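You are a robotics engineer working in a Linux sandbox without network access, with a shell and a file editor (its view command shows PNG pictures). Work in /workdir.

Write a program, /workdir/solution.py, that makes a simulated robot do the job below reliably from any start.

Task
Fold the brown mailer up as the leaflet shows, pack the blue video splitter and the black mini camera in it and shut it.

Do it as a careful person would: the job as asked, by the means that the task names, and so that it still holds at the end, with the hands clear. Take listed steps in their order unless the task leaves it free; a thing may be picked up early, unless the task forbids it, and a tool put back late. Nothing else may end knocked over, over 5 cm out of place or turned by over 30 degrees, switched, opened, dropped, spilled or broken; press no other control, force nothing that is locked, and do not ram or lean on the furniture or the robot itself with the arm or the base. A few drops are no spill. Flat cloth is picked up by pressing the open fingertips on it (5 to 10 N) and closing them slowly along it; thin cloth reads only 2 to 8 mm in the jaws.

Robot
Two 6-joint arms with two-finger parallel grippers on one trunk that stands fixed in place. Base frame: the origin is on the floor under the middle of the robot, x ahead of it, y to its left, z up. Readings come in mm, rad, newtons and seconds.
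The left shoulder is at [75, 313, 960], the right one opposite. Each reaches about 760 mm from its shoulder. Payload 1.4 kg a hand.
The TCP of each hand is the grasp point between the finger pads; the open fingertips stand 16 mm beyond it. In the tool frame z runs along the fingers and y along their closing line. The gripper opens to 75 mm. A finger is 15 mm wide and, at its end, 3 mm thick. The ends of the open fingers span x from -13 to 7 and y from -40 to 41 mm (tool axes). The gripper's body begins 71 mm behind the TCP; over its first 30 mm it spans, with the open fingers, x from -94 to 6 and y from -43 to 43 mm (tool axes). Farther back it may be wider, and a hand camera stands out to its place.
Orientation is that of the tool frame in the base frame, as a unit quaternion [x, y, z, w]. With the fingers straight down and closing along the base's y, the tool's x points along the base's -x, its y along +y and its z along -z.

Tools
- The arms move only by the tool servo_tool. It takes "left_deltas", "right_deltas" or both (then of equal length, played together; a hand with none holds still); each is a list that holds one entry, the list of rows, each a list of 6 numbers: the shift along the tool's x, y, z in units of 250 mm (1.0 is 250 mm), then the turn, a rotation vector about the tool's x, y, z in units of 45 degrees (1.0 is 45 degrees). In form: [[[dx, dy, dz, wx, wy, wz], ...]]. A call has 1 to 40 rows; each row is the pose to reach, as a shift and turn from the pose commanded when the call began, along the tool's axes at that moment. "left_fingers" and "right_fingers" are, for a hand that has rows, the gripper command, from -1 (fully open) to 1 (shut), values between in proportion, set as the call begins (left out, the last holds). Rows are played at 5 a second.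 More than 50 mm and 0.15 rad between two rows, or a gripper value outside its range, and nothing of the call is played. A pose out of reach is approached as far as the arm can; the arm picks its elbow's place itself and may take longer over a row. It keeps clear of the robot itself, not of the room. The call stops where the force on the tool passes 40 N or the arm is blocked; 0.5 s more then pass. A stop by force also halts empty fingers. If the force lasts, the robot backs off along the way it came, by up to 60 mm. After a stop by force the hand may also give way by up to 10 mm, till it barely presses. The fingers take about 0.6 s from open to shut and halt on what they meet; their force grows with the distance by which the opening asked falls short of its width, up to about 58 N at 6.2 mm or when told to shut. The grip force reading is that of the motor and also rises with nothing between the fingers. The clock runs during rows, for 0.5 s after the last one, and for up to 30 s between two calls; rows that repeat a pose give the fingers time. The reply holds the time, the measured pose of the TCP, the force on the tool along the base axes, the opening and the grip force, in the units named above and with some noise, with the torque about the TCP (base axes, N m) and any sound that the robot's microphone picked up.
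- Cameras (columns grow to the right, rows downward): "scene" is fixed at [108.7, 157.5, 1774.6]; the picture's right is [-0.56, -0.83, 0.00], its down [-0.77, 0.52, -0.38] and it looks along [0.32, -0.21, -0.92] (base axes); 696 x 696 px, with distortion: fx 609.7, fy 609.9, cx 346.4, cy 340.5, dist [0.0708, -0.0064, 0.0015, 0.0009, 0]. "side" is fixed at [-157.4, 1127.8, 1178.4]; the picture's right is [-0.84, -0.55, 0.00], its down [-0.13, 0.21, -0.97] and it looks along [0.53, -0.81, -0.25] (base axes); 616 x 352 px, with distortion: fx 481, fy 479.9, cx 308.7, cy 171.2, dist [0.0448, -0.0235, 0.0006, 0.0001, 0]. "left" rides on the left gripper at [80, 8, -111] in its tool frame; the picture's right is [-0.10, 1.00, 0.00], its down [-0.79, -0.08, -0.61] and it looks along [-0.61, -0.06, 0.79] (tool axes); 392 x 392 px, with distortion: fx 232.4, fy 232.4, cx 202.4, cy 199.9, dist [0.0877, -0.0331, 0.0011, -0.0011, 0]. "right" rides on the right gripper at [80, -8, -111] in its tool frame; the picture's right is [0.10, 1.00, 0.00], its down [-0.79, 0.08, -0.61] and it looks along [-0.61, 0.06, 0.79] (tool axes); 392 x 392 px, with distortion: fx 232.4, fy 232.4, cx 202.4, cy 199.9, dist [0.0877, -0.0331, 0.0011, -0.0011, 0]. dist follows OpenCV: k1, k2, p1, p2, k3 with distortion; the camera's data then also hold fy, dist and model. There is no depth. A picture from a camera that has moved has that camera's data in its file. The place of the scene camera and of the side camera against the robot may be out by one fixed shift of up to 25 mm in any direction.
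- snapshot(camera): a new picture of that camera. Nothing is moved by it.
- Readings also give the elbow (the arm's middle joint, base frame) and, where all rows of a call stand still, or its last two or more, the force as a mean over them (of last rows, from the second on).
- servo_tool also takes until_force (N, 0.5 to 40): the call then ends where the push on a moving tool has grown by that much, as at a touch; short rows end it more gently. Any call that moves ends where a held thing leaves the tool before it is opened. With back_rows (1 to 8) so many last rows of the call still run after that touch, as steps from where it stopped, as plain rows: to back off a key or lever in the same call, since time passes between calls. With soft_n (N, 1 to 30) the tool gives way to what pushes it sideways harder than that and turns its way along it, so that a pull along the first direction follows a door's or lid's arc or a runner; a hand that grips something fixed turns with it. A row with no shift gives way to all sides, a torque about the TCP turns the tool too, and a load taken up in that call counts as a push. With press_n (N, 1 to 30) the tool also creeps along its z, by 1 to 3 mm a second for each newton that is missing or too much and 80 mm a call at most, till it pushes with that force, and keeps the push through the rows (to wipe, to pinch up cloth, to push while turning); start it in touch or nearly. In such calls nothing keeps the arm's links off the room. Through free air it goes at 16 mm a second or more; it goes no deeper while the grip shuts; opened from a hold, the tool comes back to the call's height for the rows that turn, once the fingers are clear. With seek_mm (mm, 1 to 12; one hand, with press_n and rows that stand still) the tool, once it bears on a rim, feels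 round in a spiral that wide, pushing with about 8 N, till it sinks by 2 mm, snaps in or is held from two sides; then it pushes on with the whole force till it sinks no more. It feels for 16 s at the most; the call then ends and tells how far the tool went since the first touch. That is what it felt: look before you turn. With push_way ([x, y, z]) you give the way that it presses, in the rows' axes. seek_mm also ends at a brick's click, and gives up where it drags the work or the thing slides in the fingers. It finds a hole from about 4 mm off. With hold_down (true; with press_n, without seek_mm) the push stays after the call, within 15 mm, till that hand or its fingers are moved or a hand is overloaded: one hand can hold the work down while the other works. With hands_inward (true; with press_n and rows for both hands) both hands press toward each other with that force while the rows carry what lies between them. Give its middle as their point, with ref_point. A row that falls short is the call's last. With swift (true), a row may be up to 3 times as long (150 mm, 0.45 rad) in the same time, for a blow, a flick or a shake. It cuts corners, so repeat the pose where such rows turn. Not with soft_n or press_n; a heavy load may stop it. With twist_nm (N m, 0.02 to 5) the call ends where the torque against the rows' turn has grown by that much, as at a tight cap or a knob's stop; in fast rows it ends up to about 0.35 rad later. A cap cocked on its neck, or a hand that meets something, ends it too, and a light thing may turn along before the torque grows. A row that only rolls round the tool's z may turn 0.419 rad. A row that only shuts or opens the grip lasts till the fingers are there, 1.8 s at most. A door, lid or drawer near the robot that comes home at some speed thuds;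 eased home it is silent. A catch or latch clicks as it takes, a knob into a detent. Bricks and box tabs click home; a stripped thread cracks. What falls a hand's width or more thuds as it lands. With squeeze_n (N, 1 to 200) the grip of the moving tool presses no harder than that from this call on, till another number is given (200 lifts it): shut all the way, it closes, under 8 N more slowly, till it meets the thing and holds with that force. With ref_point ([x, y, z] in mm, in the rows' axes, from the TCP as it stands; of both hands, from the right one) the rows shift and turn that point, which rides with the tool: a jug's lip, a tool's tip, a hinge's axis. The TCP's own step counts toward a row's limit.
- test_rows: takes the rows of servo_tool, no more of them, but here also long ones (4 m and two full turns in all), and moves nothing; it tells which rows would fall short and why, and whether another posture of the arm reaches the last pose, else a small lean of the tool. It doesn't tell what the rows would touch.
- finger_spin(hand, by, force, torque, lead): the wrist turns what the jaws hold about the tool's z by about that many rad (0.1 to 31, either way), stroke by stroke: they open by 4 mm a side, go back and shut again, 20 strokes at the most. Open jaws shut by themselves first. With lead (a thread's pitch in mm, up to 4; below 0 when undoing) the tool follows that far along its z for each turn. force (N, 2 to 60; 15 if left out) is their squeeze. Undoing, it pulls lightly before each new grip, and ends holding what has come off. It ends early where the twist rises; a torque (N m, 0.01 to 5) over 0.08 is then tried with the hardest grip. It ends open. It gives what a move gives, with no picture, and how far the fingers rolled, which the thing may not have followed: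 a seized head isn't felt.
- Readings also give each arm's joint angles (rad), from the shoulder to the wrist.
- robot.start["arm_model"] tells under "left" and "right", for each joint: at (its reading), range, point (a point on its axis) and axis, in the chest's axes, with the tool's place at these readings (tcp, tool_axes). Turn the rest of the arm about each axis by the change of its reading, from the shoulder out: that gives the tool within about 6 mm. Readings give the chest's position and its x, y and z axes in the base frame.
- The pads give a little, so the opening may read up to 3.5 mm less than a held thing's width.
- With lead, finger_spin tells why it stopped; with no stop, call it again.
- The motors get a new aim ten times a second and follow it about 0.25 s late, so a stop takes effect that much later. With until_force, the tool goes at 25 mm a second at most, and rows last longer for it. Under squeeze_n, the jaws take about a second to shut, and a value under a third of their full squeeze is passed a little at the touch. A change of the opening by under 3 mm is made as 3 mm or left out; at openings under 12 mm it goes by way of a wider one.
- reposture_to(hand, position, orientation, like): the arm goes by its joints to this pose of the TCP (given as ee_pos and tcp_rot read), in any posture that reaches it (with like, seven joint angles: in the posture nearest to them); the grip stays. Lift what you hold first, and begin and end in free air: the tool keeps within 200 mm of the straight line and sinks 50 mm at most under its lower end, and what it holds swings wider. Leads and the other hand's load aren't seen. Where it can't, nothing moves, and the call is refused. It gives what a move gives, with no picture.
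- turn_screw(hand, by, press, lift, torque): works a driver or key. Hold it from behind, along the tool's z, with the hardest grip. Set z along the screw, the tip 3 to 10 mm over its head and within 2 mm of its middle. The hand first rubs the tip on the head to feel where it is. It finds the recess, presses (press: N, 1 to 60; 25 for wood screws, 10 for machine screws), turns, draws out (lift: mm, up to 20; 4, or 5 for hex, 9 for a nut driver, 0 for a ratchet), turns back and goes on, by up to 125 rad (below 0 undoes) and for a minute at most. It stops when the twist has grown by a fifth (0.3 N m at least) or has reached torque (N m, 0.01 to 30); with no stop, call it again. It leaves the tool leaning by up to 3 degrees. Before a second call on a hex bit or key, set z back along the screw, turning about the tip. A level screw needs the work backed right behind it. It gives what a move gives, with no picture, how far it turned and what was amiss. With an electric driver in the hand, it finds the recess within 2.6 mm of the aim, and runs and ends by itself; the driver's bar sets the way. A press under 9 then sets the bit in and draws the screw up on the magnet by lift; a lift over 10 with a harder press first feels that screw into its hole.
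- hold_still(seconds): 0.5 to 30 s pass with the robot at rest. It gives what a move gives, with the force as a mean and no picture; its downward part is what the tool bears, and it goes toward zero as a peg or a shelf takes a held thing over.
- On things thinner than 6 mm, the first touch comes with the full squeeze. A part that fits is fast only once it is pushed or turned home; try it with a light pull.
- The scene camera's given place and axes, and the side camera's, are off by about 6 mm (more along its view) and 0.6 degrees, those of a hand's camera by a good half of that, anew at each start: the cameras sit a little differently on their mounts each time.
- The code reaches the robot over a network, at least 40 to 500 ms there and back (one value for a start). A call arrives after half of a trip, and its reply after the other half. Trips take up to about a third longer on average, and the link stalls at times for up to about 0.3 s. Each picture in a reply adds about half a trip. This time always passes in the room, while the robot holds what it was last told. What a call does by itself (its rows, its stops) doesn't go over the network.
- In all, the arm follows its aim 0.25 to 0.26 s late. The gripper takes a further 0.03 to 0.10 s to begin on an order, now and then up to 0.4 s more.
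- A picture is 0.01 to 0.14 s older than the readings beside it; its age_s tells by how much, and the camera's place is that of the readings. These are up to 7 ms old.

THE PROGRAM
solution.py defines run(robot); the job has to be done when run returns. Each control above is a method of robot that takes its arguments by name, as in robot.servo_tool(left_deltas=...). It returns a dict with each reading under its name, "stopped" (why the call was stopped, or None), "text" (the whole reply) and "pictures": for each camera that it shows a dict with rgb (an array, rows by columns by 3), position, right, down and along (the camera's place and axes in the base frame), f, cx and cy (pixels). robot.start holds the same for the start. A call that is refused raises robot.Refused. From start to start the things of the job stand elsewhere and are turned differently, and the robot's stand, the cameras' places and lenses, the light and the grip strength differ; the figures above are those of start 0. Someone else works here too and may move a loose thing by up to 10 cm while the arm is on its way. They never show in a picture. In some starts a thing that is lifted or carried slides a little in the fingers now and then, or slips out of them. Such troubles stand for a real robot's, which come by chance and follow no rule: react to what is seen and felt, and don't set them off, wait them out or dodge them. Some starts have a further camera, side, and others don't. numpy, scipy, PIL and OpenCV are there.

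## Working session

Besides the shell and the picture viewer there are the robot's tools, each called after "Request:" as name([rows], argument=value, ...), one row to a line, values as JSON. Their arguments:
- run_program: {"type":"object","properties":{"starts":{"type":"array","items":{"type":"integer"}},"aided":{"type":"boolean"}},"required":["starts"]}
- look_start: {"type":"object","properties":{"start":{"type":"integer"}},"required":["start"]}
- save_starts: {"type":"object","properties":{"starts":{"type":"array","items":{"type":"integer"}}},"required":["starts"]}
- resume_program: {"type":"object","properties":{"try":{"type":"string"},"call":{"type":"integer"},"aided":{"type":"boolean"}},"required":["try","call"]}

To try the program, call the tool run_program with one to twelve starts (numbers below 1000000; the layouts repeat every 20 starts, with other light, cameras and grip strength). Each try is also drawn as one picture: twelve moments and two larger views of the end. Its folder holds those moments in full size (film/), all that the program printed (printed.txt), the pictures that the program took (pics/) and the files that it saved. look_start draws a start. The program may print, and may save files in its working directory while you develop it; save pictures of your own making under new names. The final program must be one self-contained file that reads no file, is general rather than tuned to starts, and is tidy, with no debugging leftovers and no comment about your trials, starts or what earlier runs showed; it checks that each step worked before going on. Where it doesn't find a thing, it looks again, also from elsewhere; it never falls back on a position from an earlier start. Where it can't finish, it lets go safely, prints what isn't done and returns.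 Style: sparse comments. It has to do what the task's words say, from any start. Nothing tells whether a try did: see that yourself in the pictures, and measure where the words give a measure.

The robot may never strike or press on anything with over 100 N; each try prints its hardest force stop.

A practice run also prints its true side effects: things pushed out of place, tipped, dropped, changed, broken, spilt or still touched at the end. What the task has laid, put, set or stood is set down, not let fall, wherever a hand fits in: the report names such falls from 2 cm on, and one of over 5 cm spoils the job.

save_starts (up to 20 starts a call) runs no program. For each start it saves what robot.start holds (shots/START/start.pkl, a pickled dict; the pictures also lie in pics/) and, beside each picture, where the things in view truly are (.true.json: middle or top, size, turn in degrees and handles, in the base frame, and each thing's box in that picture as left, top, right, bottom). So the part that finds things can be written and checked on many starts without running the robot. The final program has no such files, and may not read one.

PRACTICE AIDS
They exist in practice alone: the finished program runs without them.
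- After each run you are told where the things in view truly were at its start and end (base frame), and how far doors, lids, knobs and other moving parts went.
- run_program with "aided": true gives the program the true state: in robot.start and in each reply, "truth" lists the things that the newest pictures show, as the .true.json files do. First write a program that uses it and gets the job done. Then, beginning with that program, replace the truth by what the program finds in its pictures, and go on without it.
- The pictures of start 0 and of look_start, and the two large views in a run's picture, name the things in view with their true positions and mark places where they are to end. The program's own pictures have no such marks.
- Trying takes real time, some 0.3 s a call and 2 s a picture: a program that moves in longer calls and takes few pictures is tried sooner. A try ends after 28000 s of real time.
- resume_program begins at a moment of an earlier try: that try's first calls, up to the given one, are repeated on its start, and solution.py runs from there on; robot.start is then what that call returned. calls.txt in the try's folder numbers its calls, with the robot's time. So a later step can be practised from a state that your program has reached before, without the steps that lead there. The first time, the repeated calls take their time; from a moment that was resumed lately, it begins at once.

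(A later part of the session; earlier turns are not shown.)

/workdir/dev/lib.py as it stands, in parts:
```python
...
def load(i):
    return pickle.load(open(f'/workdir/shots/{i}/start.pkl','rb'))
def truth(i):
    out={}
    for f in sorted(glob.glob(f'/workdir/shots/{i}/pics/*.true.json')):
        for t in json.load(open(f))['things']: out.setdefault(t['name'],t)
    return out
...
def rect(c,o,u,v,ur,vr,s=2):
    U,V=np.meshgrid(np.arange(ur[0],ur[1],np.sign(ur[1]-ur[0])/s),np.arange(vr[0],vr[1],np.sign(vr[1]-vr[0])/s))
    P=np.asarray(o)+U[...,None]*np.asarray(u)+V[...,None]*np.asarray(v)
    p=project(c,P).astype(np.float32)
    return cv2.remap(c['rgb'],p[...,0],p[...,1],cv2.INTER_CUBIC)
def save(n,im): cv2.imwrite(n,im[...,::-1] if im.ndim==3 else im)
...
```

View /workdir/v/leaf.png

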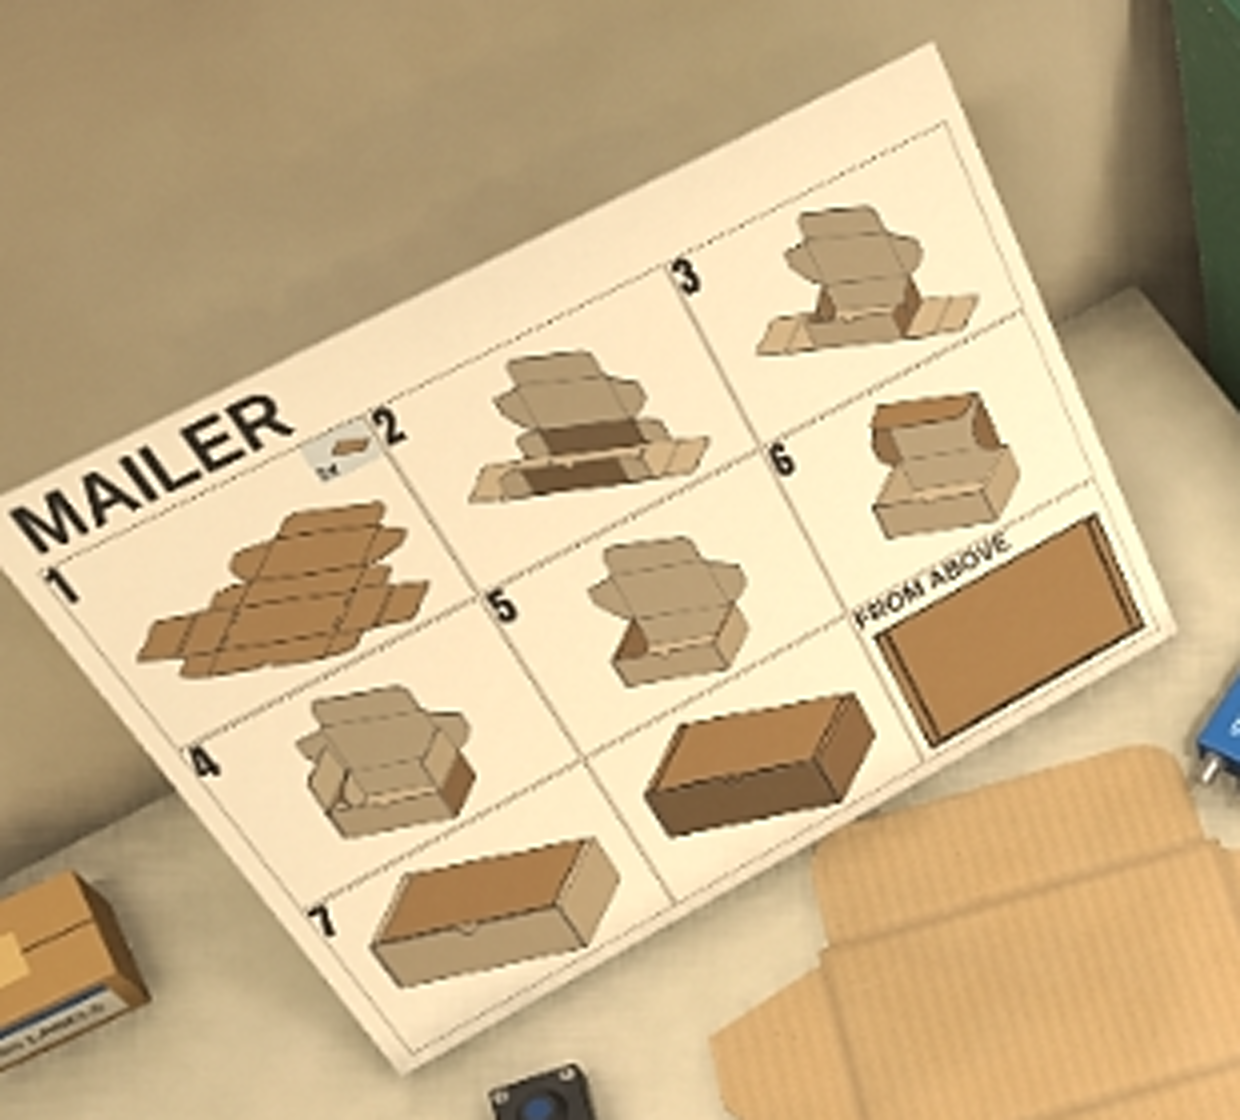

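View /workdir/v/all.png

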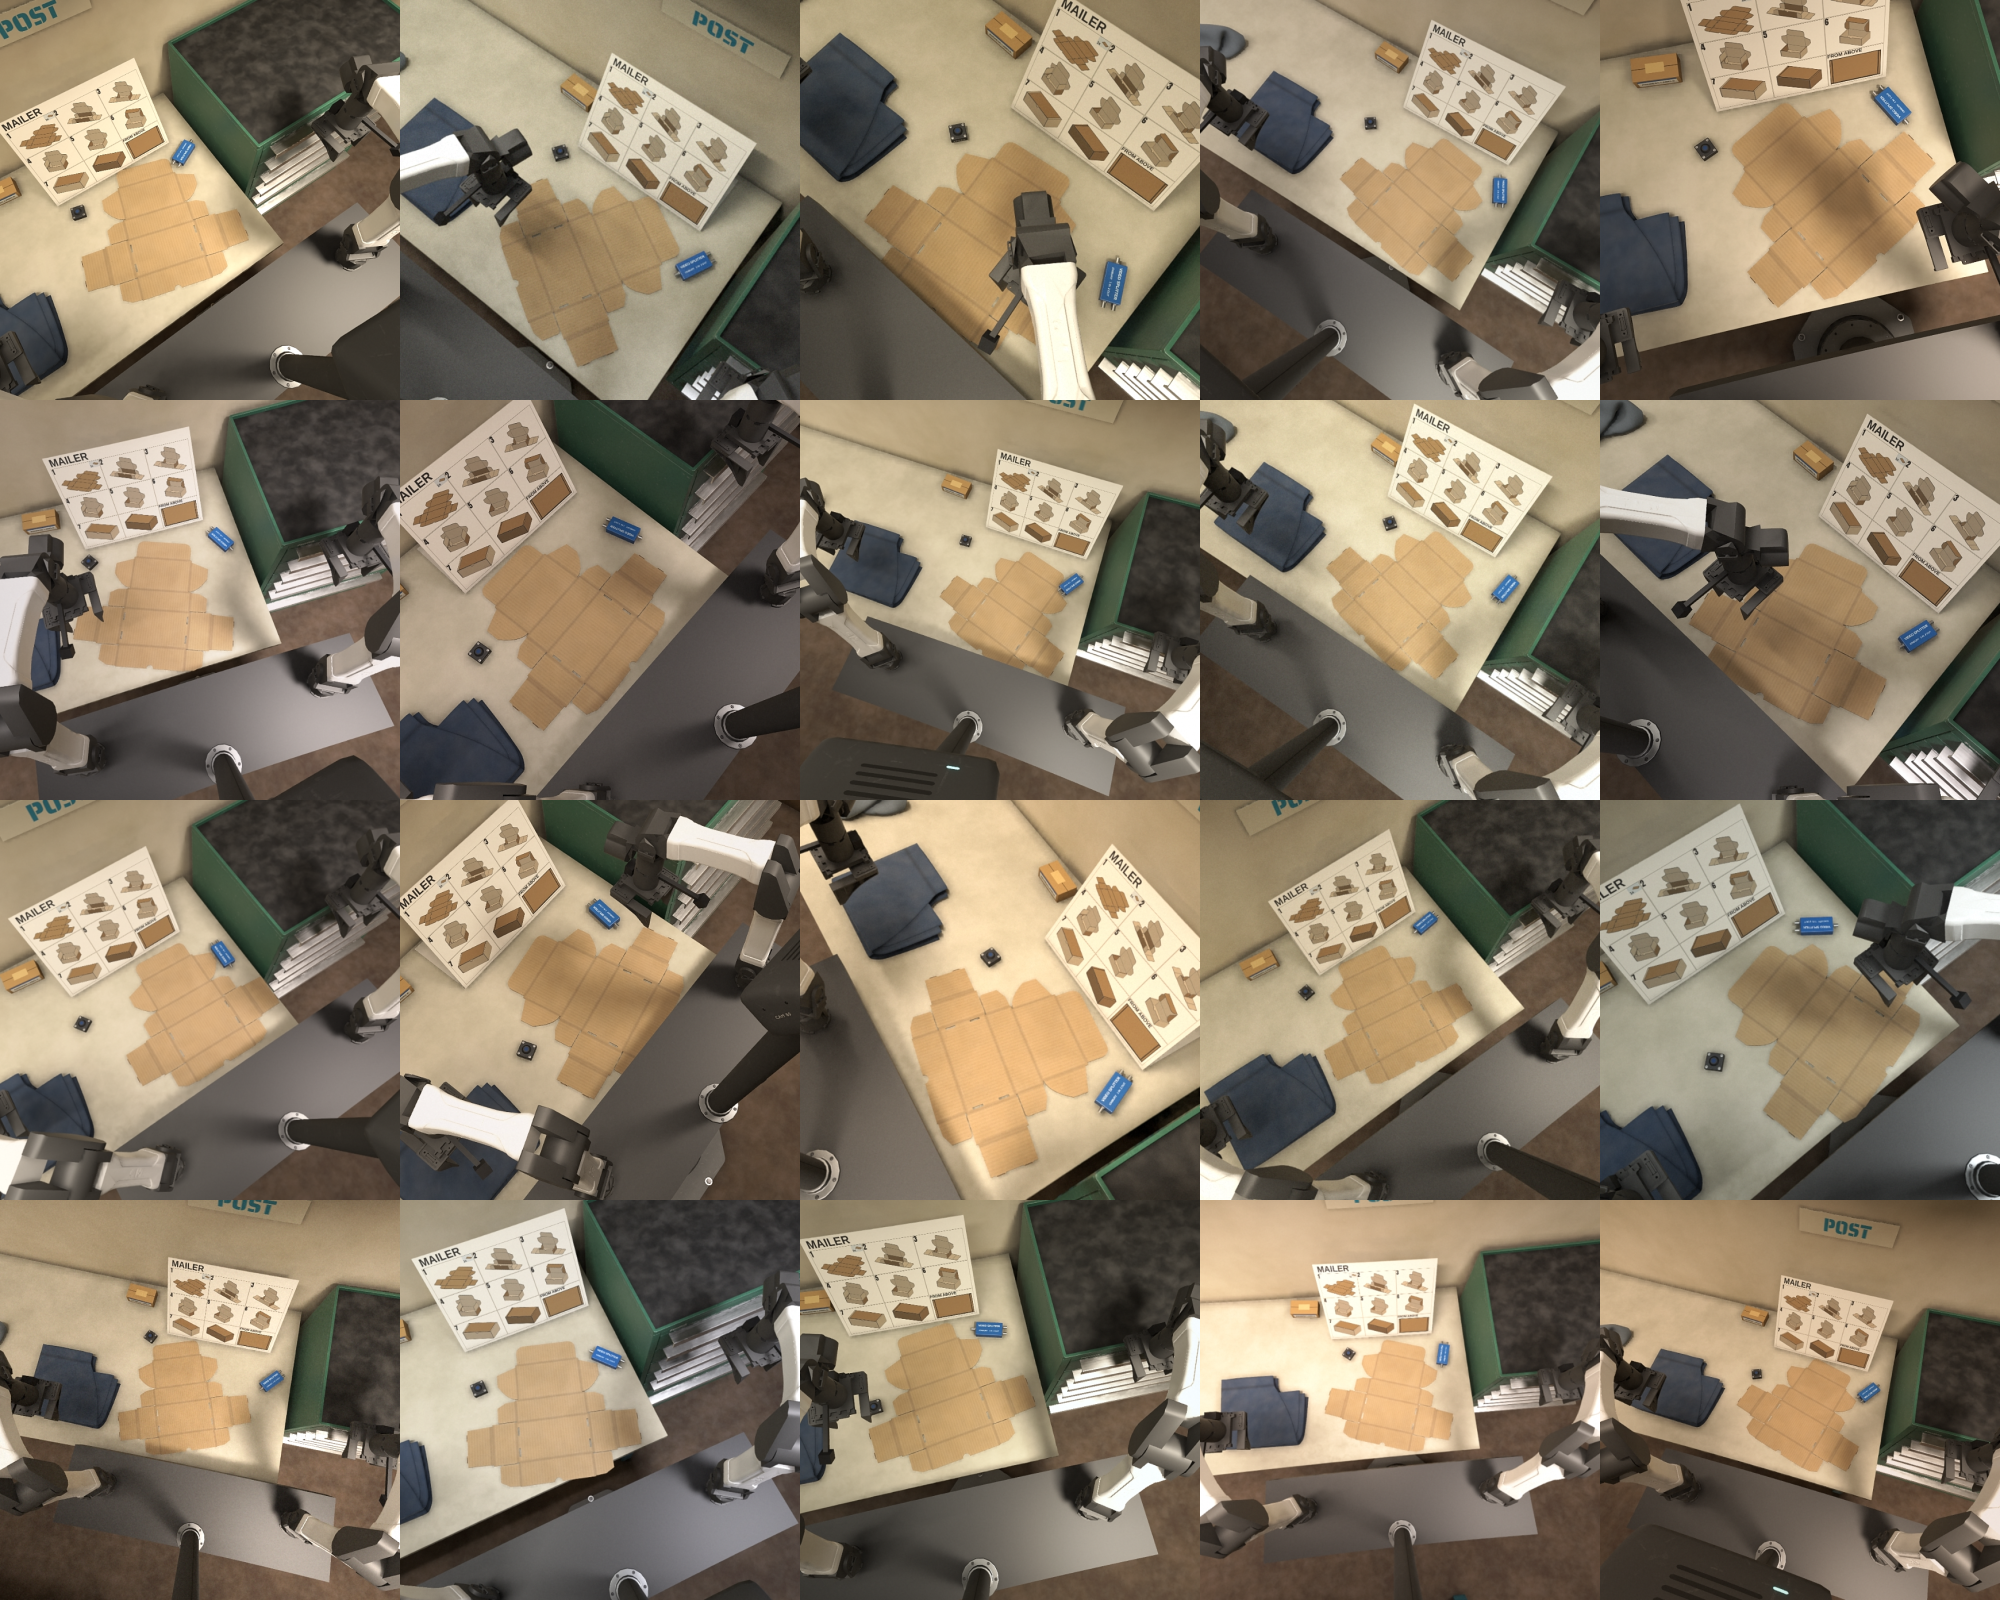

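```bash
cd /workdir/dev; cat > a.py <<'E'
from lib import *
def frame(i):
    t=truth(i); m=t['brown mailer']; a=np.radians(m['yaw'])
    # u: to the right (-y), v: to the back
    u=np.array([np.cos(a),np.sin(a),0]); v=np.array([-np.sin(a),np.cos(a),0])
    return np.array(m['centre']),u,v
allp={}
for i in range(20):
    o,u,v=frame(i)
    for n,t in truth(i).items():
        if 'mailer' in n:
            for k in ['centre','pivot','top']:
                if k in t:
                    d=np.array(t[k])-o; allp.setdefault((n,k),[]).append([d@u,d@v,t[k][2]])
            for h in t.get('handles',[]):
                d=np.array(h)-o; allp.setdefault((n,'h'),[]).append([d@u,d@v,h[2]])
            if 'shut_open' in t: allp.setdefault((n,'so'),[]).append(t['shut_open']+[t['now']])
for k in sorted(allp): print(k,len(allp[k]),np.round(np.mean(allp[k],0),1),np.round(np.std(allp[k],0),1))
i=12
o,u,v=frame(i); c=load(i)['pictures']['scene']
im=rect(c,o+[0,0,2],u,v,(-280,280),(340,-160),3)
for x in range(-250,251,50):
    cv2.line(im,((x+280)*3,0),((x+280)*3,12),(0,0,0),1); cv2.putText(im,str(x),((x+280)*3-15,28),0,.5,(0,0,0))
for y in range(-150,330,50):
    cv2.line(im,(0,(340-y)*3),(12,(340-y)*3),(0,0,0),1); cv2.putText(im,str(y),(15,(340-y)*3+5),0,.5,(0,0,0))
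save('../v/blank.png',im)
print(load(12)['pictures']['side']['rgb'].shape)
E
python3 a.py
```

```text
('brown mailer', 'centre') 20 [  0.   0. 741.] [0. 0. 0.]
('brown mailer back wall', 'centre') 8 [-4.00e-01  9.30e+01  7.41e+02] [0.4 0.4 0. ]
('brown mailer back wall', 'pivot') 8 [-5.00e-01  5.90e+01  7.41e+02] [0.4 0.3 0. ]
('brown mailer back wall', 'so') 8 [90.  0.  0.] [0. 0. 0.]
('brown mailer front wall', 'centre') 8 [ 4.00e-01 -9.28e+01  7.41e+02] [0.4 0.3 0. ]
('brown mailer front wall', 'pivot') 8 [ 4.00e-01 -5.90e+01  7.41e+02] [0.4 0.4 0. ]
('brown mailer front wall', 'so') 8 [90.  0.  0.] [0. 0. 0.]
('brown mailer inside', 'top') 20 [-1.00e-01  4.00e+00  7.43e+02] [0.3 0.3 0. ]
('brown mailer left back ear', 'centre') 6 [-131.5   91.3  741. ] [0.3 0.7 0. ]
('brown mailer left back ear', 'h') 6 [-152.1   87.4  741. ] [0.7 0.6 0. ]
('brown mailer left back ear', 'pivot') 6 [-105.3   93.3  741. ] [0.3 0.3 0. ]
('brown mailer left back ear', 'so') 6 [90.  0.  0.] [0. 0. 0.]
('brown mailer left front ear', 'centre') 15 [-131.4  -91.8  741. ] [0.6 0.9 0. ]
('brown mailer left front ear', 'h') 15 [-151.9  -87.8  741. ] [0.5 0.9 0. ]
('brown mailer left front ear', 'pivot') 15 [-104.9  -93.8  741. ] [0.6 0.7 0. ]
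('brown mailer left front ear', 'so') 15 [90.  0.  0.] [0. 0. 0.]
('brown mailer left inner wall', 'centre') 19 [-2.167e+02 -3.000e-01  7.410e+02] [0.3 1.1 0. ]
('brown mailer left inner wall', 'h') 19 [-2.424e+02 -4.000e-01  7.410e+02] [0.4 1.3 0. ]
('brown mailer left inner wall', 'pivot') 19 [-1.831e+02 -2.000e-01  7.410e+02] [0.3 1.  0. ]
('brown mailer left inner wall', 'so') 19 [90.  0.  0.] [0. 0. 0.]
('brown mailer left lid wing', 'centre') 5 [-123.1  184.3  741.2] [0.7 0.7 0.4]
('brown mailer left lid wing', 'h') 5 [-148.5  195.8  741.2] [0.4 0.8 0.4]
('brown mailer left lid wing', 'pivot') 5 [-97.6 182.6 741.2] [0.8 0.7 0.4]
('brown mailer left lid wing', 'so') 5 [90.  0.  0.] [0. 0. 0.]
('brown mailer left outer wall', 'centre') 15 [-1.425e+02 -2.000e-01  7.410e+02] [0.2 0.8 0. ]
('brown mailer left outer wall', 'pivot') 15 [-1.084e+02 -1.000e-01  7.410e+02] [0.4 0.8 0. ]
('brown mailer left outer wall', 'so') 15 [90.  0.  0.] [0. 0. 0.]
('brown mailer left wall top', 'centre') 16 [-1.799e+02 -1.000e-01  7.410e+02] [0.3 0.9 0. ]
('brown mailer left wall top', 'pivot') 16 [-176.4   -0.   741. ] [0.5 0.9 0. ]
('brown mailer left wall top', 'so') 16 [90.  0.  0.] [0. 0. 0.]
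('brown mailer lid', 'centre') 6 [ -1.  184.8 741. ] [0.7 0.4 0. ]
('brown mailer lid', 'pivot') 6 [-7.000e-01  1.271e+02  7.410e+02] [0.8 0.4 0. ]
('brown mailer lid', 'so') 6 [90.  0.  0.] [0. 0. 0.]
('brown mailer right back ear', 'centre') 8 [131.   91.9 741. ] [0.6 0.6 0. ]
('brown mailer right back ear', 'h') 8 [151.5  88.2 741. ] [0.5 0.9 0. ]
('brown mailer right back ear', 'pivot') 8 [104.5  93.9 741. ] [0.6 0.5 0. ]
('brown mailer right back ear', 'so') 8 [90.  0.  0.] [0. 0. 0.]
('brown mailer right front ear', 'centre') 9 [131.5 -91.2 741.1] [0.5 0.6 0.3]
('brown mailer right front ear', 'h') 9 [152.  -87.5 741.1] [0.5 0.6 0.3]
('brown mailer right front ear', 'pivot') 9 [105.  -93.5 741.1] [0.6 0.6 0.3]
('brown mailer right front ear', 'so') 9 [90.  0.  0.] [0. 0. 0.]
('brown mailer right inner wall', 'centre') 16 [2.164e+02 2.000e-01 7.410e+02] [0.3 1.1 0. ]
('brown mailer right inner wall', 'h') 16 [2.423e+02 2.000e-01 7.410e+02] [0.5 1.3 0. ]
('brown mailer right inner wall', 'pivot') 16 [1.83e+02 2.00e-01 7.41e+02] [0.4 0.9 0. ]
('brown mailer right inner wall', 'so') 16 [90.  0.  0.] [0. 0. 0.]
('brown mailer right lid wing', 'centre') 4 [121.2 185.7 741. ] [0.7 0.6 0. ]
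('brown mailer right lid wing', 'h') 4 [146.7 197.  741. ] [0.8 0.9 0. ]
('brown mailer right lid wing', 'pivot') 4 [ 95.6 183.3 741. ] [0.6 0.7 0. ]
('brown mailer right lid wing', 'so') 4 [90.  0.  0.] [0. 0. 0.]
('brown mailer right outer wall', 'centre') 16 [1.423e+02 2.000e-01 7.410e+02] [0.4 0.8 0. ]
('brown mailer right outer wall', 'pivot') 16 [1.083e+02 2.000e-01 7.410e+02] [0.4 0.7 0. ]
('brown mailer right outer wall', 'so') 16 [90.  0.  0.] [0. 0. 0.]
('brown mailer right wall top', 'centre') 15 [1.797e+02 2.000e-01 7.410e+02] [0.5 1.  0. ]
('brown mailer right wall top', 'pivot') 15 [1.762e+02 1.000e-01 7.410e+02] [0.3 0.9 0. ]
('brown mailer right wall top', 'so') 15 [90.  0.  0.] [0. 0. 0.]
(352, 616, 3)
```

View /workdir/v/blank.png

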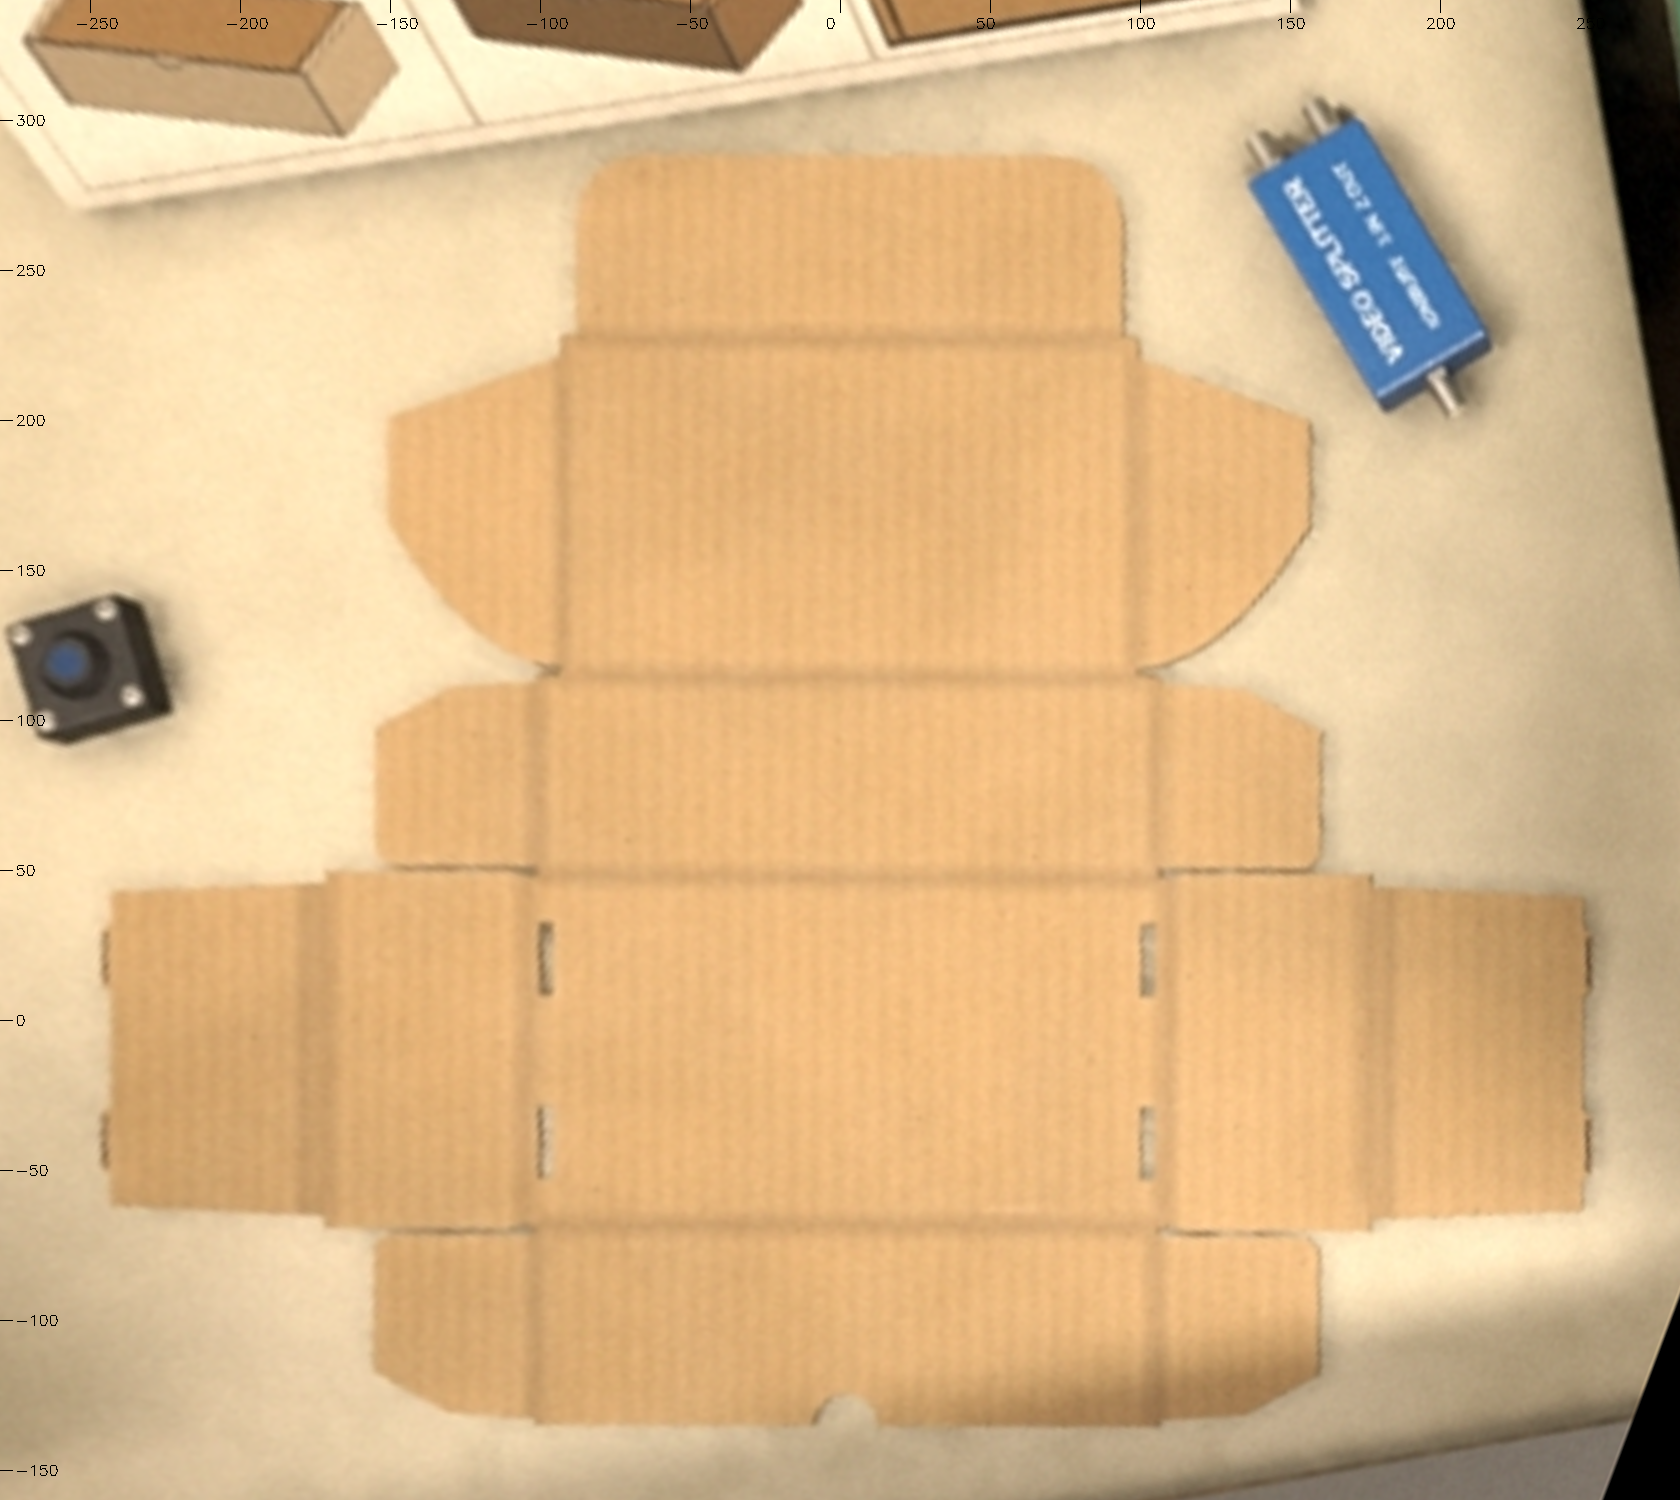

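```bash
cd /workdir/dev; cat > base0.py <<'E'
import numpy as np, cv2, pickle, time, os
from scipy.spatial.transform import Rotation as Rot
np.set_printoptions(precision=1, suppress=True, linewidth=200)
def rv(R): return Rot.from_matrix(R).as_rotvec()
def ex(w): return Rot.from_rotvec(w).as_matrix()
def Rz(d): return ex([0,0,np.radians(d)])
def Rx(d): return ex([np.radians(d),0,0])
def Ry(d): return ex([0,np.radians(d),0])
DOWN=np.diag([-1.,1,-1])
class Bot:
    def __init__(s,robot):
        s.r=robot; s.last=robot.start; s.log=[]
        s.cmd={h:s.pose(h) for h in('left','right')}
    def pose(s,h):
        return np.array(s.last[h+'_ee_pos'],float),Rot.from_quat(s.last[h+'_tcp_rot']).as_matrix()
    def rows(s,h,way,step,rstep):
        p0,R0=s.cmd[h]; out=[]; p,R=p0,R0
        for q,Q in way:
            q=np.array(q,float); w=rv(R.T@Q)
            n=max(1,int(np.ceil(max(np.linalg.norm(q-p)/step,np.linalg.norm(w)/rstep))))
            for k in range(1,n+1): out.append((p+(q-p)*k/n,R@ex(w*k/n)))
            p,R=q,Q
        return out
    def go(s,left=None,right=None,lf=None,rf=None,step=40,rstep=.13,hold=0,tag='',**kw):
        seq={h:s.rows(h,w,step,rstep) for h,w in(('left',left),('right',right)) if w is not None}
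        n=max(len(v) for v in seq.values())+hold
        for v in seq.values(): v+= [v[-1]]*(n-len(v))
        for a in range(0,n,40):
            args=dict(kw)
            for h,v in seq.items():
                p0,R0=s.cmd[h]
                args[h+'_deltas']=[[list(map(float,np.r_[R0.T@(p-p0)/250,rv(R0.T@R)/(np.pi/4)])) for p,R in v[a:a+40]]]
                f=lf if h=='left' else rf
                if f is not None: args[h+'_fingers']=f
            s.last=s.r.servo_tool(**args)
            for h,v in seq.items(): s.cmd[h]=v[a:a+40][-1]
            if s.last['stopped']: break
        for h in seq:
            p,R=s.pose(h); c,C=s.cmd[h]
            print(f"{tag} t={s.last['time_s']} {h} cmd",c,'err',p-c,'rot',np.degrees(rv(R@C.T)),'F',np.array(s.last[h+'_ft_force']),'w',s.last[h+'_gripper_width'],'stop',s.last['stopped'],list(s.last.get('pictures',{})))
        return s.last
    def snap(s,cam):
        r=s.r.snapshot(camera=cam); s.snapr=r
        return r['pictures'][cam]
E
cat > e1.py <<'E'
def run(robot):
    b=Bot(robot)
    print(os.getcwd(),os.listdir('.'),[a for a in dir(robot) if not a.startswith('_')])
    print(robot.start.keys())
    r=b.go(left=[([330,200,900],DOWN)])
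    print(r['text']); print(r.keys())
    r=b.go(left=[([330,200,900],DOWN)],hold=3)
    b.snap('left'); print(b.snapr['text']); print(b.snapr.keys())
    r=b.go(left=[([330,200,800],DOWN)],lf=1)
    b.snap('left'); b.snap('side'); b.snap('scene')
    for d in [(10,0,0),(20,0,0),(10,0,0),(0,0,0),(-10,0,0),(0,0,0),(0,10,0),(0,20,0),(0,10,0),(0,0,0),(0,0,10),(0,0,20),(0,0,10),(0,0,0)]:
        b.go(left=[(np.array([330,200,800])+d,DOWN)])
    r=robot.hold_still(seconds=3); print(r['text'])
    for z in range(780,735,-5):
        b.go(left=[([330,200,z],DOWN)])
    b.snap('left'); b.snap('side')
    b.go(left=[([330,200,900],DOWN)],lf=-1)
    r=robot.test_rows(left_deltas=[[[-2,0,0,0,0,0]]]); print(r['text']); print(r.keys())
    b.go(left=[([200,500,1000],DOWN@Rx(-70))])
    b.snap('side'); b.snap('scene')
E
cat base0.py e1.py > ../solution.py
```

```text
(no output)
```

Request:
run_program(starts=[0], aided=true)

```text
start 0: the program ran to its end; ended at 44 s after 38 calls; force stops 0; side effects: none; picture: runs/002_start0/film.png
truly, at the start (base frame, mm): brown mailer middle [388.0, 78.0, 741.0], turned -107.0 degrees; blue video splitter middle [634.0, -148.0, 750.0], turned 117.0 degrees; brown mailer inside top [392.0, 77.0, 743.0], turned -107.0 degrees; black mini camera middle [640.0, 245.0, 751.0], turned -14.0 degrees; folded work shorts middle [408.0, 578.0, 764.0], turned -89.0 degrees; folded work shorts middle [402.0, 569.0, 748.0], turned -91.0 degrees; top tool cabinet drawer middle [551.0, -600.0, 872.0], slid to 0.0 (shut 0.0, open 375.0); second tool cabinet drawer middle [551.0, -600.0, 779.0], slid to 0.0 (shut 0.0, open 375.0); brown mailer left front ear middle [337.0, 230.0, 741.0], turned to -0.0 degrees (shut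 90.0, open 0.0); brown mailer left inner wall middle [450.0, 286.0, 741.0], turned to 0.0 degrees (shut 90.0, open 0.0); brown mailer right inner wall middle [326.0, -129.0, 741.0], turned to 0.0 degrees (shut 90.0, open 0.0); brown mailer left wall top middle [439.0, 251.0, 741.0], turned to 0.0 degrees (shut 90.0, open 0.0); brown mailer left outer wall middle [428.0, 215.0, 741.0], turned to -0.0 degrees (shut 90.0, open 0.0); brown mailer right wall top middle [337.0, -94.0, 741.0], turned to 0.0 degrees (shut 90.0, open 0.0); third tool cabinet drawer middle [551.0, -600.0, 685.0], slid to 0.0 (shut 0.0, open 375.0)
truly, at the end (base frame, mm): brown mailer middle [388.0, 76.0, 742.0], turned -106.0 degrees; blue video splitter middle [634.0, -148.0, 750.0], turned 117.0 degrees; brown mailer inside top [392.0, 75.0, 743.0], turned -106.0 degrees; black mini camera middle [640.0, 245.0, 751.0], turned -14.0 degrees; folded work shorts middle [408.0, 578.0, 764.0], turned -89.0 degrees; top tool cabinet drawer middle [551.0, -600.0, 872.0], slid to 0.0 (shut 0.0, open 375.0); folded work shorts middle [402.0, 569.0, 748.0], turned -91.0 degrees; second tool cabinet drawer middle [551.0, -600.0, 779.0], slid to 0.0 (shut 0.0, open 375.0); brown mailer right inner wall middle [328.0, -132.0, 742.0], turned to -0.0 degrees (shut 90.0, open 0.0); brown mailer left front ear middle [337.0, 227.0, 742.0], turned to 0.1 degrees (shut 90.0, open 0.0); brown mailer left inner wall middle [449.0, 284.0, 742.0], turned to -0.0 degrees (shut 90.0, open 0.0); brown mailer right wall top middle [338.0, -97.0, 742.0], turned to 0.0 degrees (shut 90.0, open 0.0); brown mailer left wall top middle [438.0, 248.0, 742.0], turned to -0.0 degrees (shut 90.0, open 0.0); third tool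 cabinet drawer middle [551.0, -600.0, 685.0], slid to 0.0 (shut 0.0, open 375.0); brown mailer left outer wall middle [428.0, 213.0, 742.0], turned to 0.0 degrees (shut 90.0, open 0.0); brown mailer right outer wall middle [349.0, -61.0, 742.0], turned to 0.0 degrees (shut 90.0, open 0.0)
truly, parts that move: top tool cabinet drawer slides from 0 (shut) to 375 (open) mm: 0 at the start, 0 to 0 on the way, 0 at the end; second tool cabinet drawer slides from 0 (shut) to 375 (open) mm: 0 at the start, 0 to 0 on the way, 0 at the end; brown mailer left front ear turns from 90 (shut) to 0 (open) degrees: -0 at the start, -0 to 0.1 on the way, 0.1 at the end; brown mailer left inner wall turns from 90 (shut) to 0 (open) degrees: 0 at the start, 0 to 0 on the way, -0 at the end; brown mailer right inner wall turns from 90 (shut) to 0 (open) degrees: 0 at the start, 0 to 0 on the way, -0 at the end; brown mailer left wall top turns from 90 (shut) to 0 (open) degrees: 0 at the start, 0 to 0 on the way, -0 at the end; brown mailer left outer wall turns from 90 (shut) to 0 (open) degrees: -0 at the start, -0 to -0 on the way, 0 at the end; brown mailer right wall top turns from 90 (shut) to 0 (open) degrees: 0 at the start, 0 to 0 on the way, 0 at the end
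=22.1 left cmd [330. 200. 810.] err [ 2.6 -0.6  4.4] rot [-0.3 -0.7 -0. ] F [-0.7 -0.3  1.8] w 0.0 stop None []
 t=23.2 left cmd [330. 200. 800.] err [ 1.9 -0.1  3.5] rot [-0.3 -0.3 -0. ] F [-0.5  1.1  1.7] w 0.0 stop None []
time_s: 27.0
left_ee_pos: [331.8, 199.9, 803.5]
left_tcp_rot: [0.0, 1.0, -0.003, 0.003]
left_ft_force: [-1.4, 0.6, 1.0]
left_mean force: [-0.31, 0.21, 0.83]
left_moment: [-0.03, 0.0, -0.01]
left_gripper_width: 0.0
left_grasp_force: 45.0
left_joint angles: [0.305, 0.435, 0.0, 2.042, 0.66, 1.567, 0.305]
left_elbow: [184.9, 261.0, 1200.0]
right_ee_pos: [282.1, -433.7, 978.1]
right_tcp_rot: [0.001, 1.0, -0.007, -0.002]
right_ft_force: [0.4, 0.0, -1.2]
right_mean force: [0.09, 0.01, 0.05]
right_moment: [0.02, -0.01, 0.02]
right_gripper_width: 75.1
right_grasp_force: 0.0
right_joint angles: [-0.459, 0.094, 0.0, 1.735, 1.309, 1.585, -0.456]
right_elbow: [100.1, -320.0, 1223.0]
chest position: [-0.1, -0.1, 959.9]
chest axes: [[1.0, 0.0, 0.0], [0.0, 1.0, 0.0], [0.0, 0.0, 1.0]]
 t=28.2 left cmd [330. 200. 780.] err [1.9 0.2 2.9] rot [-0.3 -0.3 -0. ] F [ 0.  -0.5  2.5] w 0.0 stop None []
 t=29.3 left cmd [330. 200. 775.] err [2.4 0.  3.4] rot [-0.3 -0.5  0.1] F [ 0.3 -0.8  2.5] w 0.0 stop None []
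 t=30.3 left cmd [330. 200. 770.] err [2.1 0.1 4.1] rot [-0.3 -0.5 -0. ] F [-0.1  0.4  1.1] w 0.0 stop None []
 t=31.4 left cmd [330. 200. 765.] err [1.7 0.  3.6] rot [-0.3 -0.5  0.1] F [ 0.2 -0.7  0.6] w 0.0 stop None []
 t=32.5 left cmd [330. 200. 760.] err [ 2.1 -0.3  4.2] rot [-0.3 -0.5 -0. ] F [-0.6 -0.1  0.7] w 0.0 stop None []
 t=33.6 left cmd [330. 200. 755.] err [ 1.6 -0.1  4. ] rot [-0.3 -0.5 -0. ] F [ 0.4 -0.3  1.7] w 0.0 stop None []
 t=34.7 left cmd [330. 200. 750.] err [ 1.8 -0.6  8.3] rot [-0.3 -0.5 -0. ] F [-2.5  1.2  7.6] w 0.0 stop None []
 t=35.8 left cmd [330. 200. 745.] err [ 2.  -0.1 12.8] rot [-0.3 -0.5  0.1] F [-2.9  0.9 12.1] w 0.0 stop None []
 t=36.9 left cmd [330. 200. 740.] err [ 1.6 -0.5 17.7] rot [-0.3 -0.3 -0. ] F [-1.8  1.  12.4] w 0.0 stop None []
 t=39.7 left cmd [330. 200. 900.] err [-0.2  3.4 -2.6] rot [ 0.7  0.6 -0.2] F [-0.4  0.6 -1.6] w 75.1 stop None []
left hand would fall short: row 1 (row 1: joint 4 at its end (1 is at the shoulder); short by 326.0 mm and 0.0 rad; no clear posture reaches the last pose from here)
dict_keys(['stopped', 'text', 'left hand would fall short', 'truth', 'pictures'])
 t=42.9 left cmd [ 200.  500. 1000.] err [ 2.1 -0.8 -0.9] rot [-0.5 -0.5 -0.3] F [ 0.8 -1.9  1.6] w 75.1 stop None []
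```

```bash
cd /workdir; ls -R runs | head -60; cat runs/002_start0/printed.txt | head -70; cat runs/002_start0/calls.txt | head
```

```text
runs:
002_start0

runs/002_start0:
calls.txt
film
film.png
pics
printed.txt
solution.py

runs/002_start0/film:
00_0s.png
01_6s.png
02_8s.png
03_13s.png
04_19s.png
05_27s.png
06_27s.png
07_33s.png
08_38s.png
09_43s.png
10_44s.png
11_44s.png

runs/002_start0/pics:
000_left.json
000_left.png
000_right.json
000_right.png
000_scene.json
000_scene.png
000_side.json
000_side.png
003_left.json
003_left.png
006_left.json
006_left.png
007_side.json
007_side.png
008_scene.json
008_scene.png
037_left.json
037_left.png
038_side.json
038_side.png
044_side.json
044_side.png
045_scene.json
045_scene.png
/workdir/runs/002_start0 ['.link', 'solution.py', 'printed.txt', 'pics'] ['Refused', 'start']
dict_keys(['stopped', 'text', 'time_s', 'left_ee_pos', 'left_tcp_rot', 'left_ft_force', 'left_moment', 'left_gripper_width', 'left_grasp_force', 'left_joint angles', 'left_elbow', 'right_ee_pos', 'right_tcp_rot', 'right_ft_force', 'right_moment', 'right_gripper_width', 'right_grasp_force', 'right_joint angles', 'right_elbow', 'chest position', 'chest axes', 'truth', 'pictures', 'arm_model'])
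 t=2.5 left cmd [330. 200. 900.] err [-3.4  0.5  1.1] rot [-0.3  0.5  0. ] F [-1.3  1.2  0.8] w 75.1 stop None []
time_s: 2.5
left_ee_pos: [326.6, 200.5, 901.1]
left_tcp_rot: [0.0, 1.0, -0.003, -0.004]
left_ft_force: [-1.3, 1.2, 0.8]
left_moment: [-0.02, 0.03, 0.01]
left_gripper_width: 75.1
left_grasp_force: 0.1
left_joint angles: [0.305, 0.255, 0.0, 1.857, 1.037, 1.564, 0.305]
left_elbow: [141.9, 274.1, 1215.9]
right_ee_pos: [282.1, -433.7, 978.1]
right_tcp_rot: [0.001, 1.0, -0.007, -0.002]
right_ft_force: [-0.1, -0.8, 0.8]
right_moment: [0.04, -0.02, 0.02]
right_gripper_width: 75.1
right_grasp_force: 0.0
right_joint angles: [-0.459, 0.094, 0.0, 1.735, 1.309, 1.585, -0.456]
right_elbow: [100.1, -320.0, 1223.0]
left joints allow a turn about the tool's z of: [2.443, -1.745]
chest position: [-0.1, -0.1, 959.9]
chest axes: [[1.0, 0.0, 0.0], [0.0, 1.0, 0.0], [0.0, 0.0, 1.0]]
dict_keys(['stopped', 'text', 'time_s', 'left_ee_pos', 'left_tcp_rot', 'left_ft_force', 'left_moment', 'left_gripper_width', 'left_grasp_force', 'left_joint angles', 'left_elbow', 'right_ee_pos', 'right_tcp_rot', 'right_ft_force', 'right_moment', 'right_gripper_width', 'right_grasp_force', 'right_joint angles', 'right_elbow', "left joints allow a turn about the tool's z of", 'chest position', 'chest axes', 'truth', 'pictures'])
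 t=4.1 left cmd [330. 200. 900.] err [-3.2  0.1  1.1] rot [-0.3  0.5 -0.1] F [-2.1  0.6 -0.3] w 75.1 stop None []
taken
dict_keys(['stopped', 'text', 'taken', 'truth', 'pictures'])
 t=6.2 left cmd [330. 200. 800.] err [ 0.8 -0.7  3.8] rot [-0.3 -0.5 -0.1] F [0.1 0.  2.4] w 0.0 stop None []
 t=9.0 left cmd [340. 200. 800.] err [-3.1 -1.4  1.1] rot [-0.2 -0.2 -0. ] F [-3.4  0.4  0.5] w 0.0 stop None []
 t=10.0 left cmd [350. 200. 800.] err [-1.6 -1.2  1.5] rot [-0.3 -0.3  0.1] F [-2.8 -0.2  0.7] w 0.0 stop None []
 t=11.1 left cmd [340. 200. 800.] err [-2.6  0.7 -2.6] rot [ 0.1  0.7 -0.1] F [ 3.5 -0.6 -1.2] w 0.0 stop None []
 t=12.2 left cmd [330. 200. 800.] err [-1.8  1.3 -1.8] rot [-0.   0.6 -0.1] F [ 2.9 -1.5 -1. ] w 0.0 stop None []
 t=13.2 left cmd [320. 200. 800.] err [-1.9  1.9 -1.7] rot [0.1 0.8 0. ] F [ 2.   0.5 -1.4] w 0.0 stop None []
 t=14.4 left cmd [330. 200. 800.] err [-1.  -0.6  2. ] rot [-0.3 -0.3  0.1] F [-2.6  0.6  1.4] w 0.0 stop None []
 t=15.5 left cmd [330. 210. 800.] err [-0.6 -2.8  1.3] rot [-0.2 -0.2  0.1] F [ 0.9 -0.2  0.4] w 0.0 stop None []
 t=16.6 left cmd [330. 220. 800.] err [ 0.  -2.   0.4] rot [-0.1  0.1  0.2] F [ 2.2 -0.5 -0.3] w 0.0 stop None []
 t=17.7 left cmd [330. 210. 800.] err [-1.7  1.8  0.3] rot [-0.1  0.1  0. ] F [-1.6  1.6 -0.4] w 0.0 stop None []
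 t=18.8 left cmd [330. 200. 800.] err [-1.2  0.6  0.9] rot [-0.2 -0.2 -0.1] F [-3.2  1.6  0. ] w 0.0 stop None []
 t=19.9 left cmd [330. 200. 810.] err [-3.8  1.5 -5. ] rot [ 0.1  0.9 -0.1] F [ 0.6 -0.3 -2. ] w 0.0 stop None []
 t=21.0 left cmd [330. 200. 820.] err [-3.2  1.2 -4. ] rot [-0.   0.7 -0.1] F [-0.7  0.5 -1.5] w 0.0 stop None []
 t=22.1 left cmd [330. 200. 810.] err [ 2.6 -0.6  4.4] rot [-0.3 -0.7 -0. ] F [-0.7 -0.3  1.8] w 0.0 stop None []
 t=23.2 left cmd [330. 200. 800.] err [ 1.9 -0.1  3.5] rot [-0.3 -0.3 -0. ] F [-0.5  1.1  1.7] w 0.0 stop None []
time_s: 27.0
left_ee_pos: [331.8, 199.9, 803.5]
left_tcp_rot: [0.0, 1.0, -0.003, 0.003]
left_ft_force: [-1.4, 0.6, 1.0]
left_mean force: [-0.31, 0.21, 0.83]
left_moment: [-0.03, 0.0, -0.01]
left_gripper_width: 0.0
left_grasp_force: 45.0
left_joint angles: [0.305, 0.435, 0.0, 2.042, 0.66, 1.567, 0.305]
left_elbow: [184.9, 261.0, 1200.0]
right_ee_pos: [282.1, -433.7, 978.1]
right_tcp_rot: [0.001, 1.0, -0.007, -0.002]
right_ft_force: [0.4, 0.0, -1.2]
right_mean force: [0.09, 0.01, 0.05]
right_moment: [0.02, -0.01, 0.02]
right_gripper_width: 75.1
right_grasp_force: 0.0
right_joint angles: [-0.459, 0.094, 0.0, 1.735, 1.309, 1.585, -0.456]
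right_elbow: [100.1, -320.0, 1223.0]
chest position: [-0.1, -0.1, 959.9]
chest axes: [[1.0, 0.0, 0.0], [0.0, 1.0, 0.0], [0.0, 0.0, 1.0]]
 t=28.2 left cmd [330. 200. 780.] err [1.9 0.2 2.9] rot [-0.3 -0.3 -0. ] F [ 0.  -0.5  2.5] w 0.0 stop None []
 t=29.3 left cmd [330. 200. 775.] err [2.4 0.  3.4] rot [-0.3 -0.5  0.1] F [ 0.3 -0.8  2.5] w 0.0 stop None []
 t=30.3 left cmd [330. 200. 770.] err [2.1 0.1 4.1] rot [-0.3 -0.5 -0. ] F [-0.1  0.4  1.1] w 0.0 stop None []
 t=31.4 left cmd [330. 200. 765.] err [1.7 0.  3.6] rot [-0.3 -0.5  0.1] F [ 0.2 -0.7  0.6] w 0.0 stop None []
 t=32.5 left cmd [330. 200. 760.] err [ 2.1 -0.3  4.2] rot [-0.3 -0.5 -0. ] F [-0.6 -0.1  0.7] w 0.0 stop None []
 t=33.6 left cmd [330. 200. 755.] err [ 1.6 -0.1  4. ] rot [-0.3 -0.5 -0. ] F [ 0.4 -0.3  1.7] w 0.0 stop None []
 t=34.7 left cmd [330. 200. 750.] err [ 1.8 -0.6  8.3] rot [-0.3 -0.5 -0. ] F [-2.5  1.2  7.6] w 0.0 stop None []
1 2.5 s servo_tool
2 4.1 s servo_tool
3 4.5 s snapshot
4 6.2 s servo_tool
5 6.6 s snapshot
6 7.1 s snapshot
7 7.7 s snapshot
8 9.0 s servo_tool
9 10.0 s servo_tool
10 11.1 s servo_tool
```

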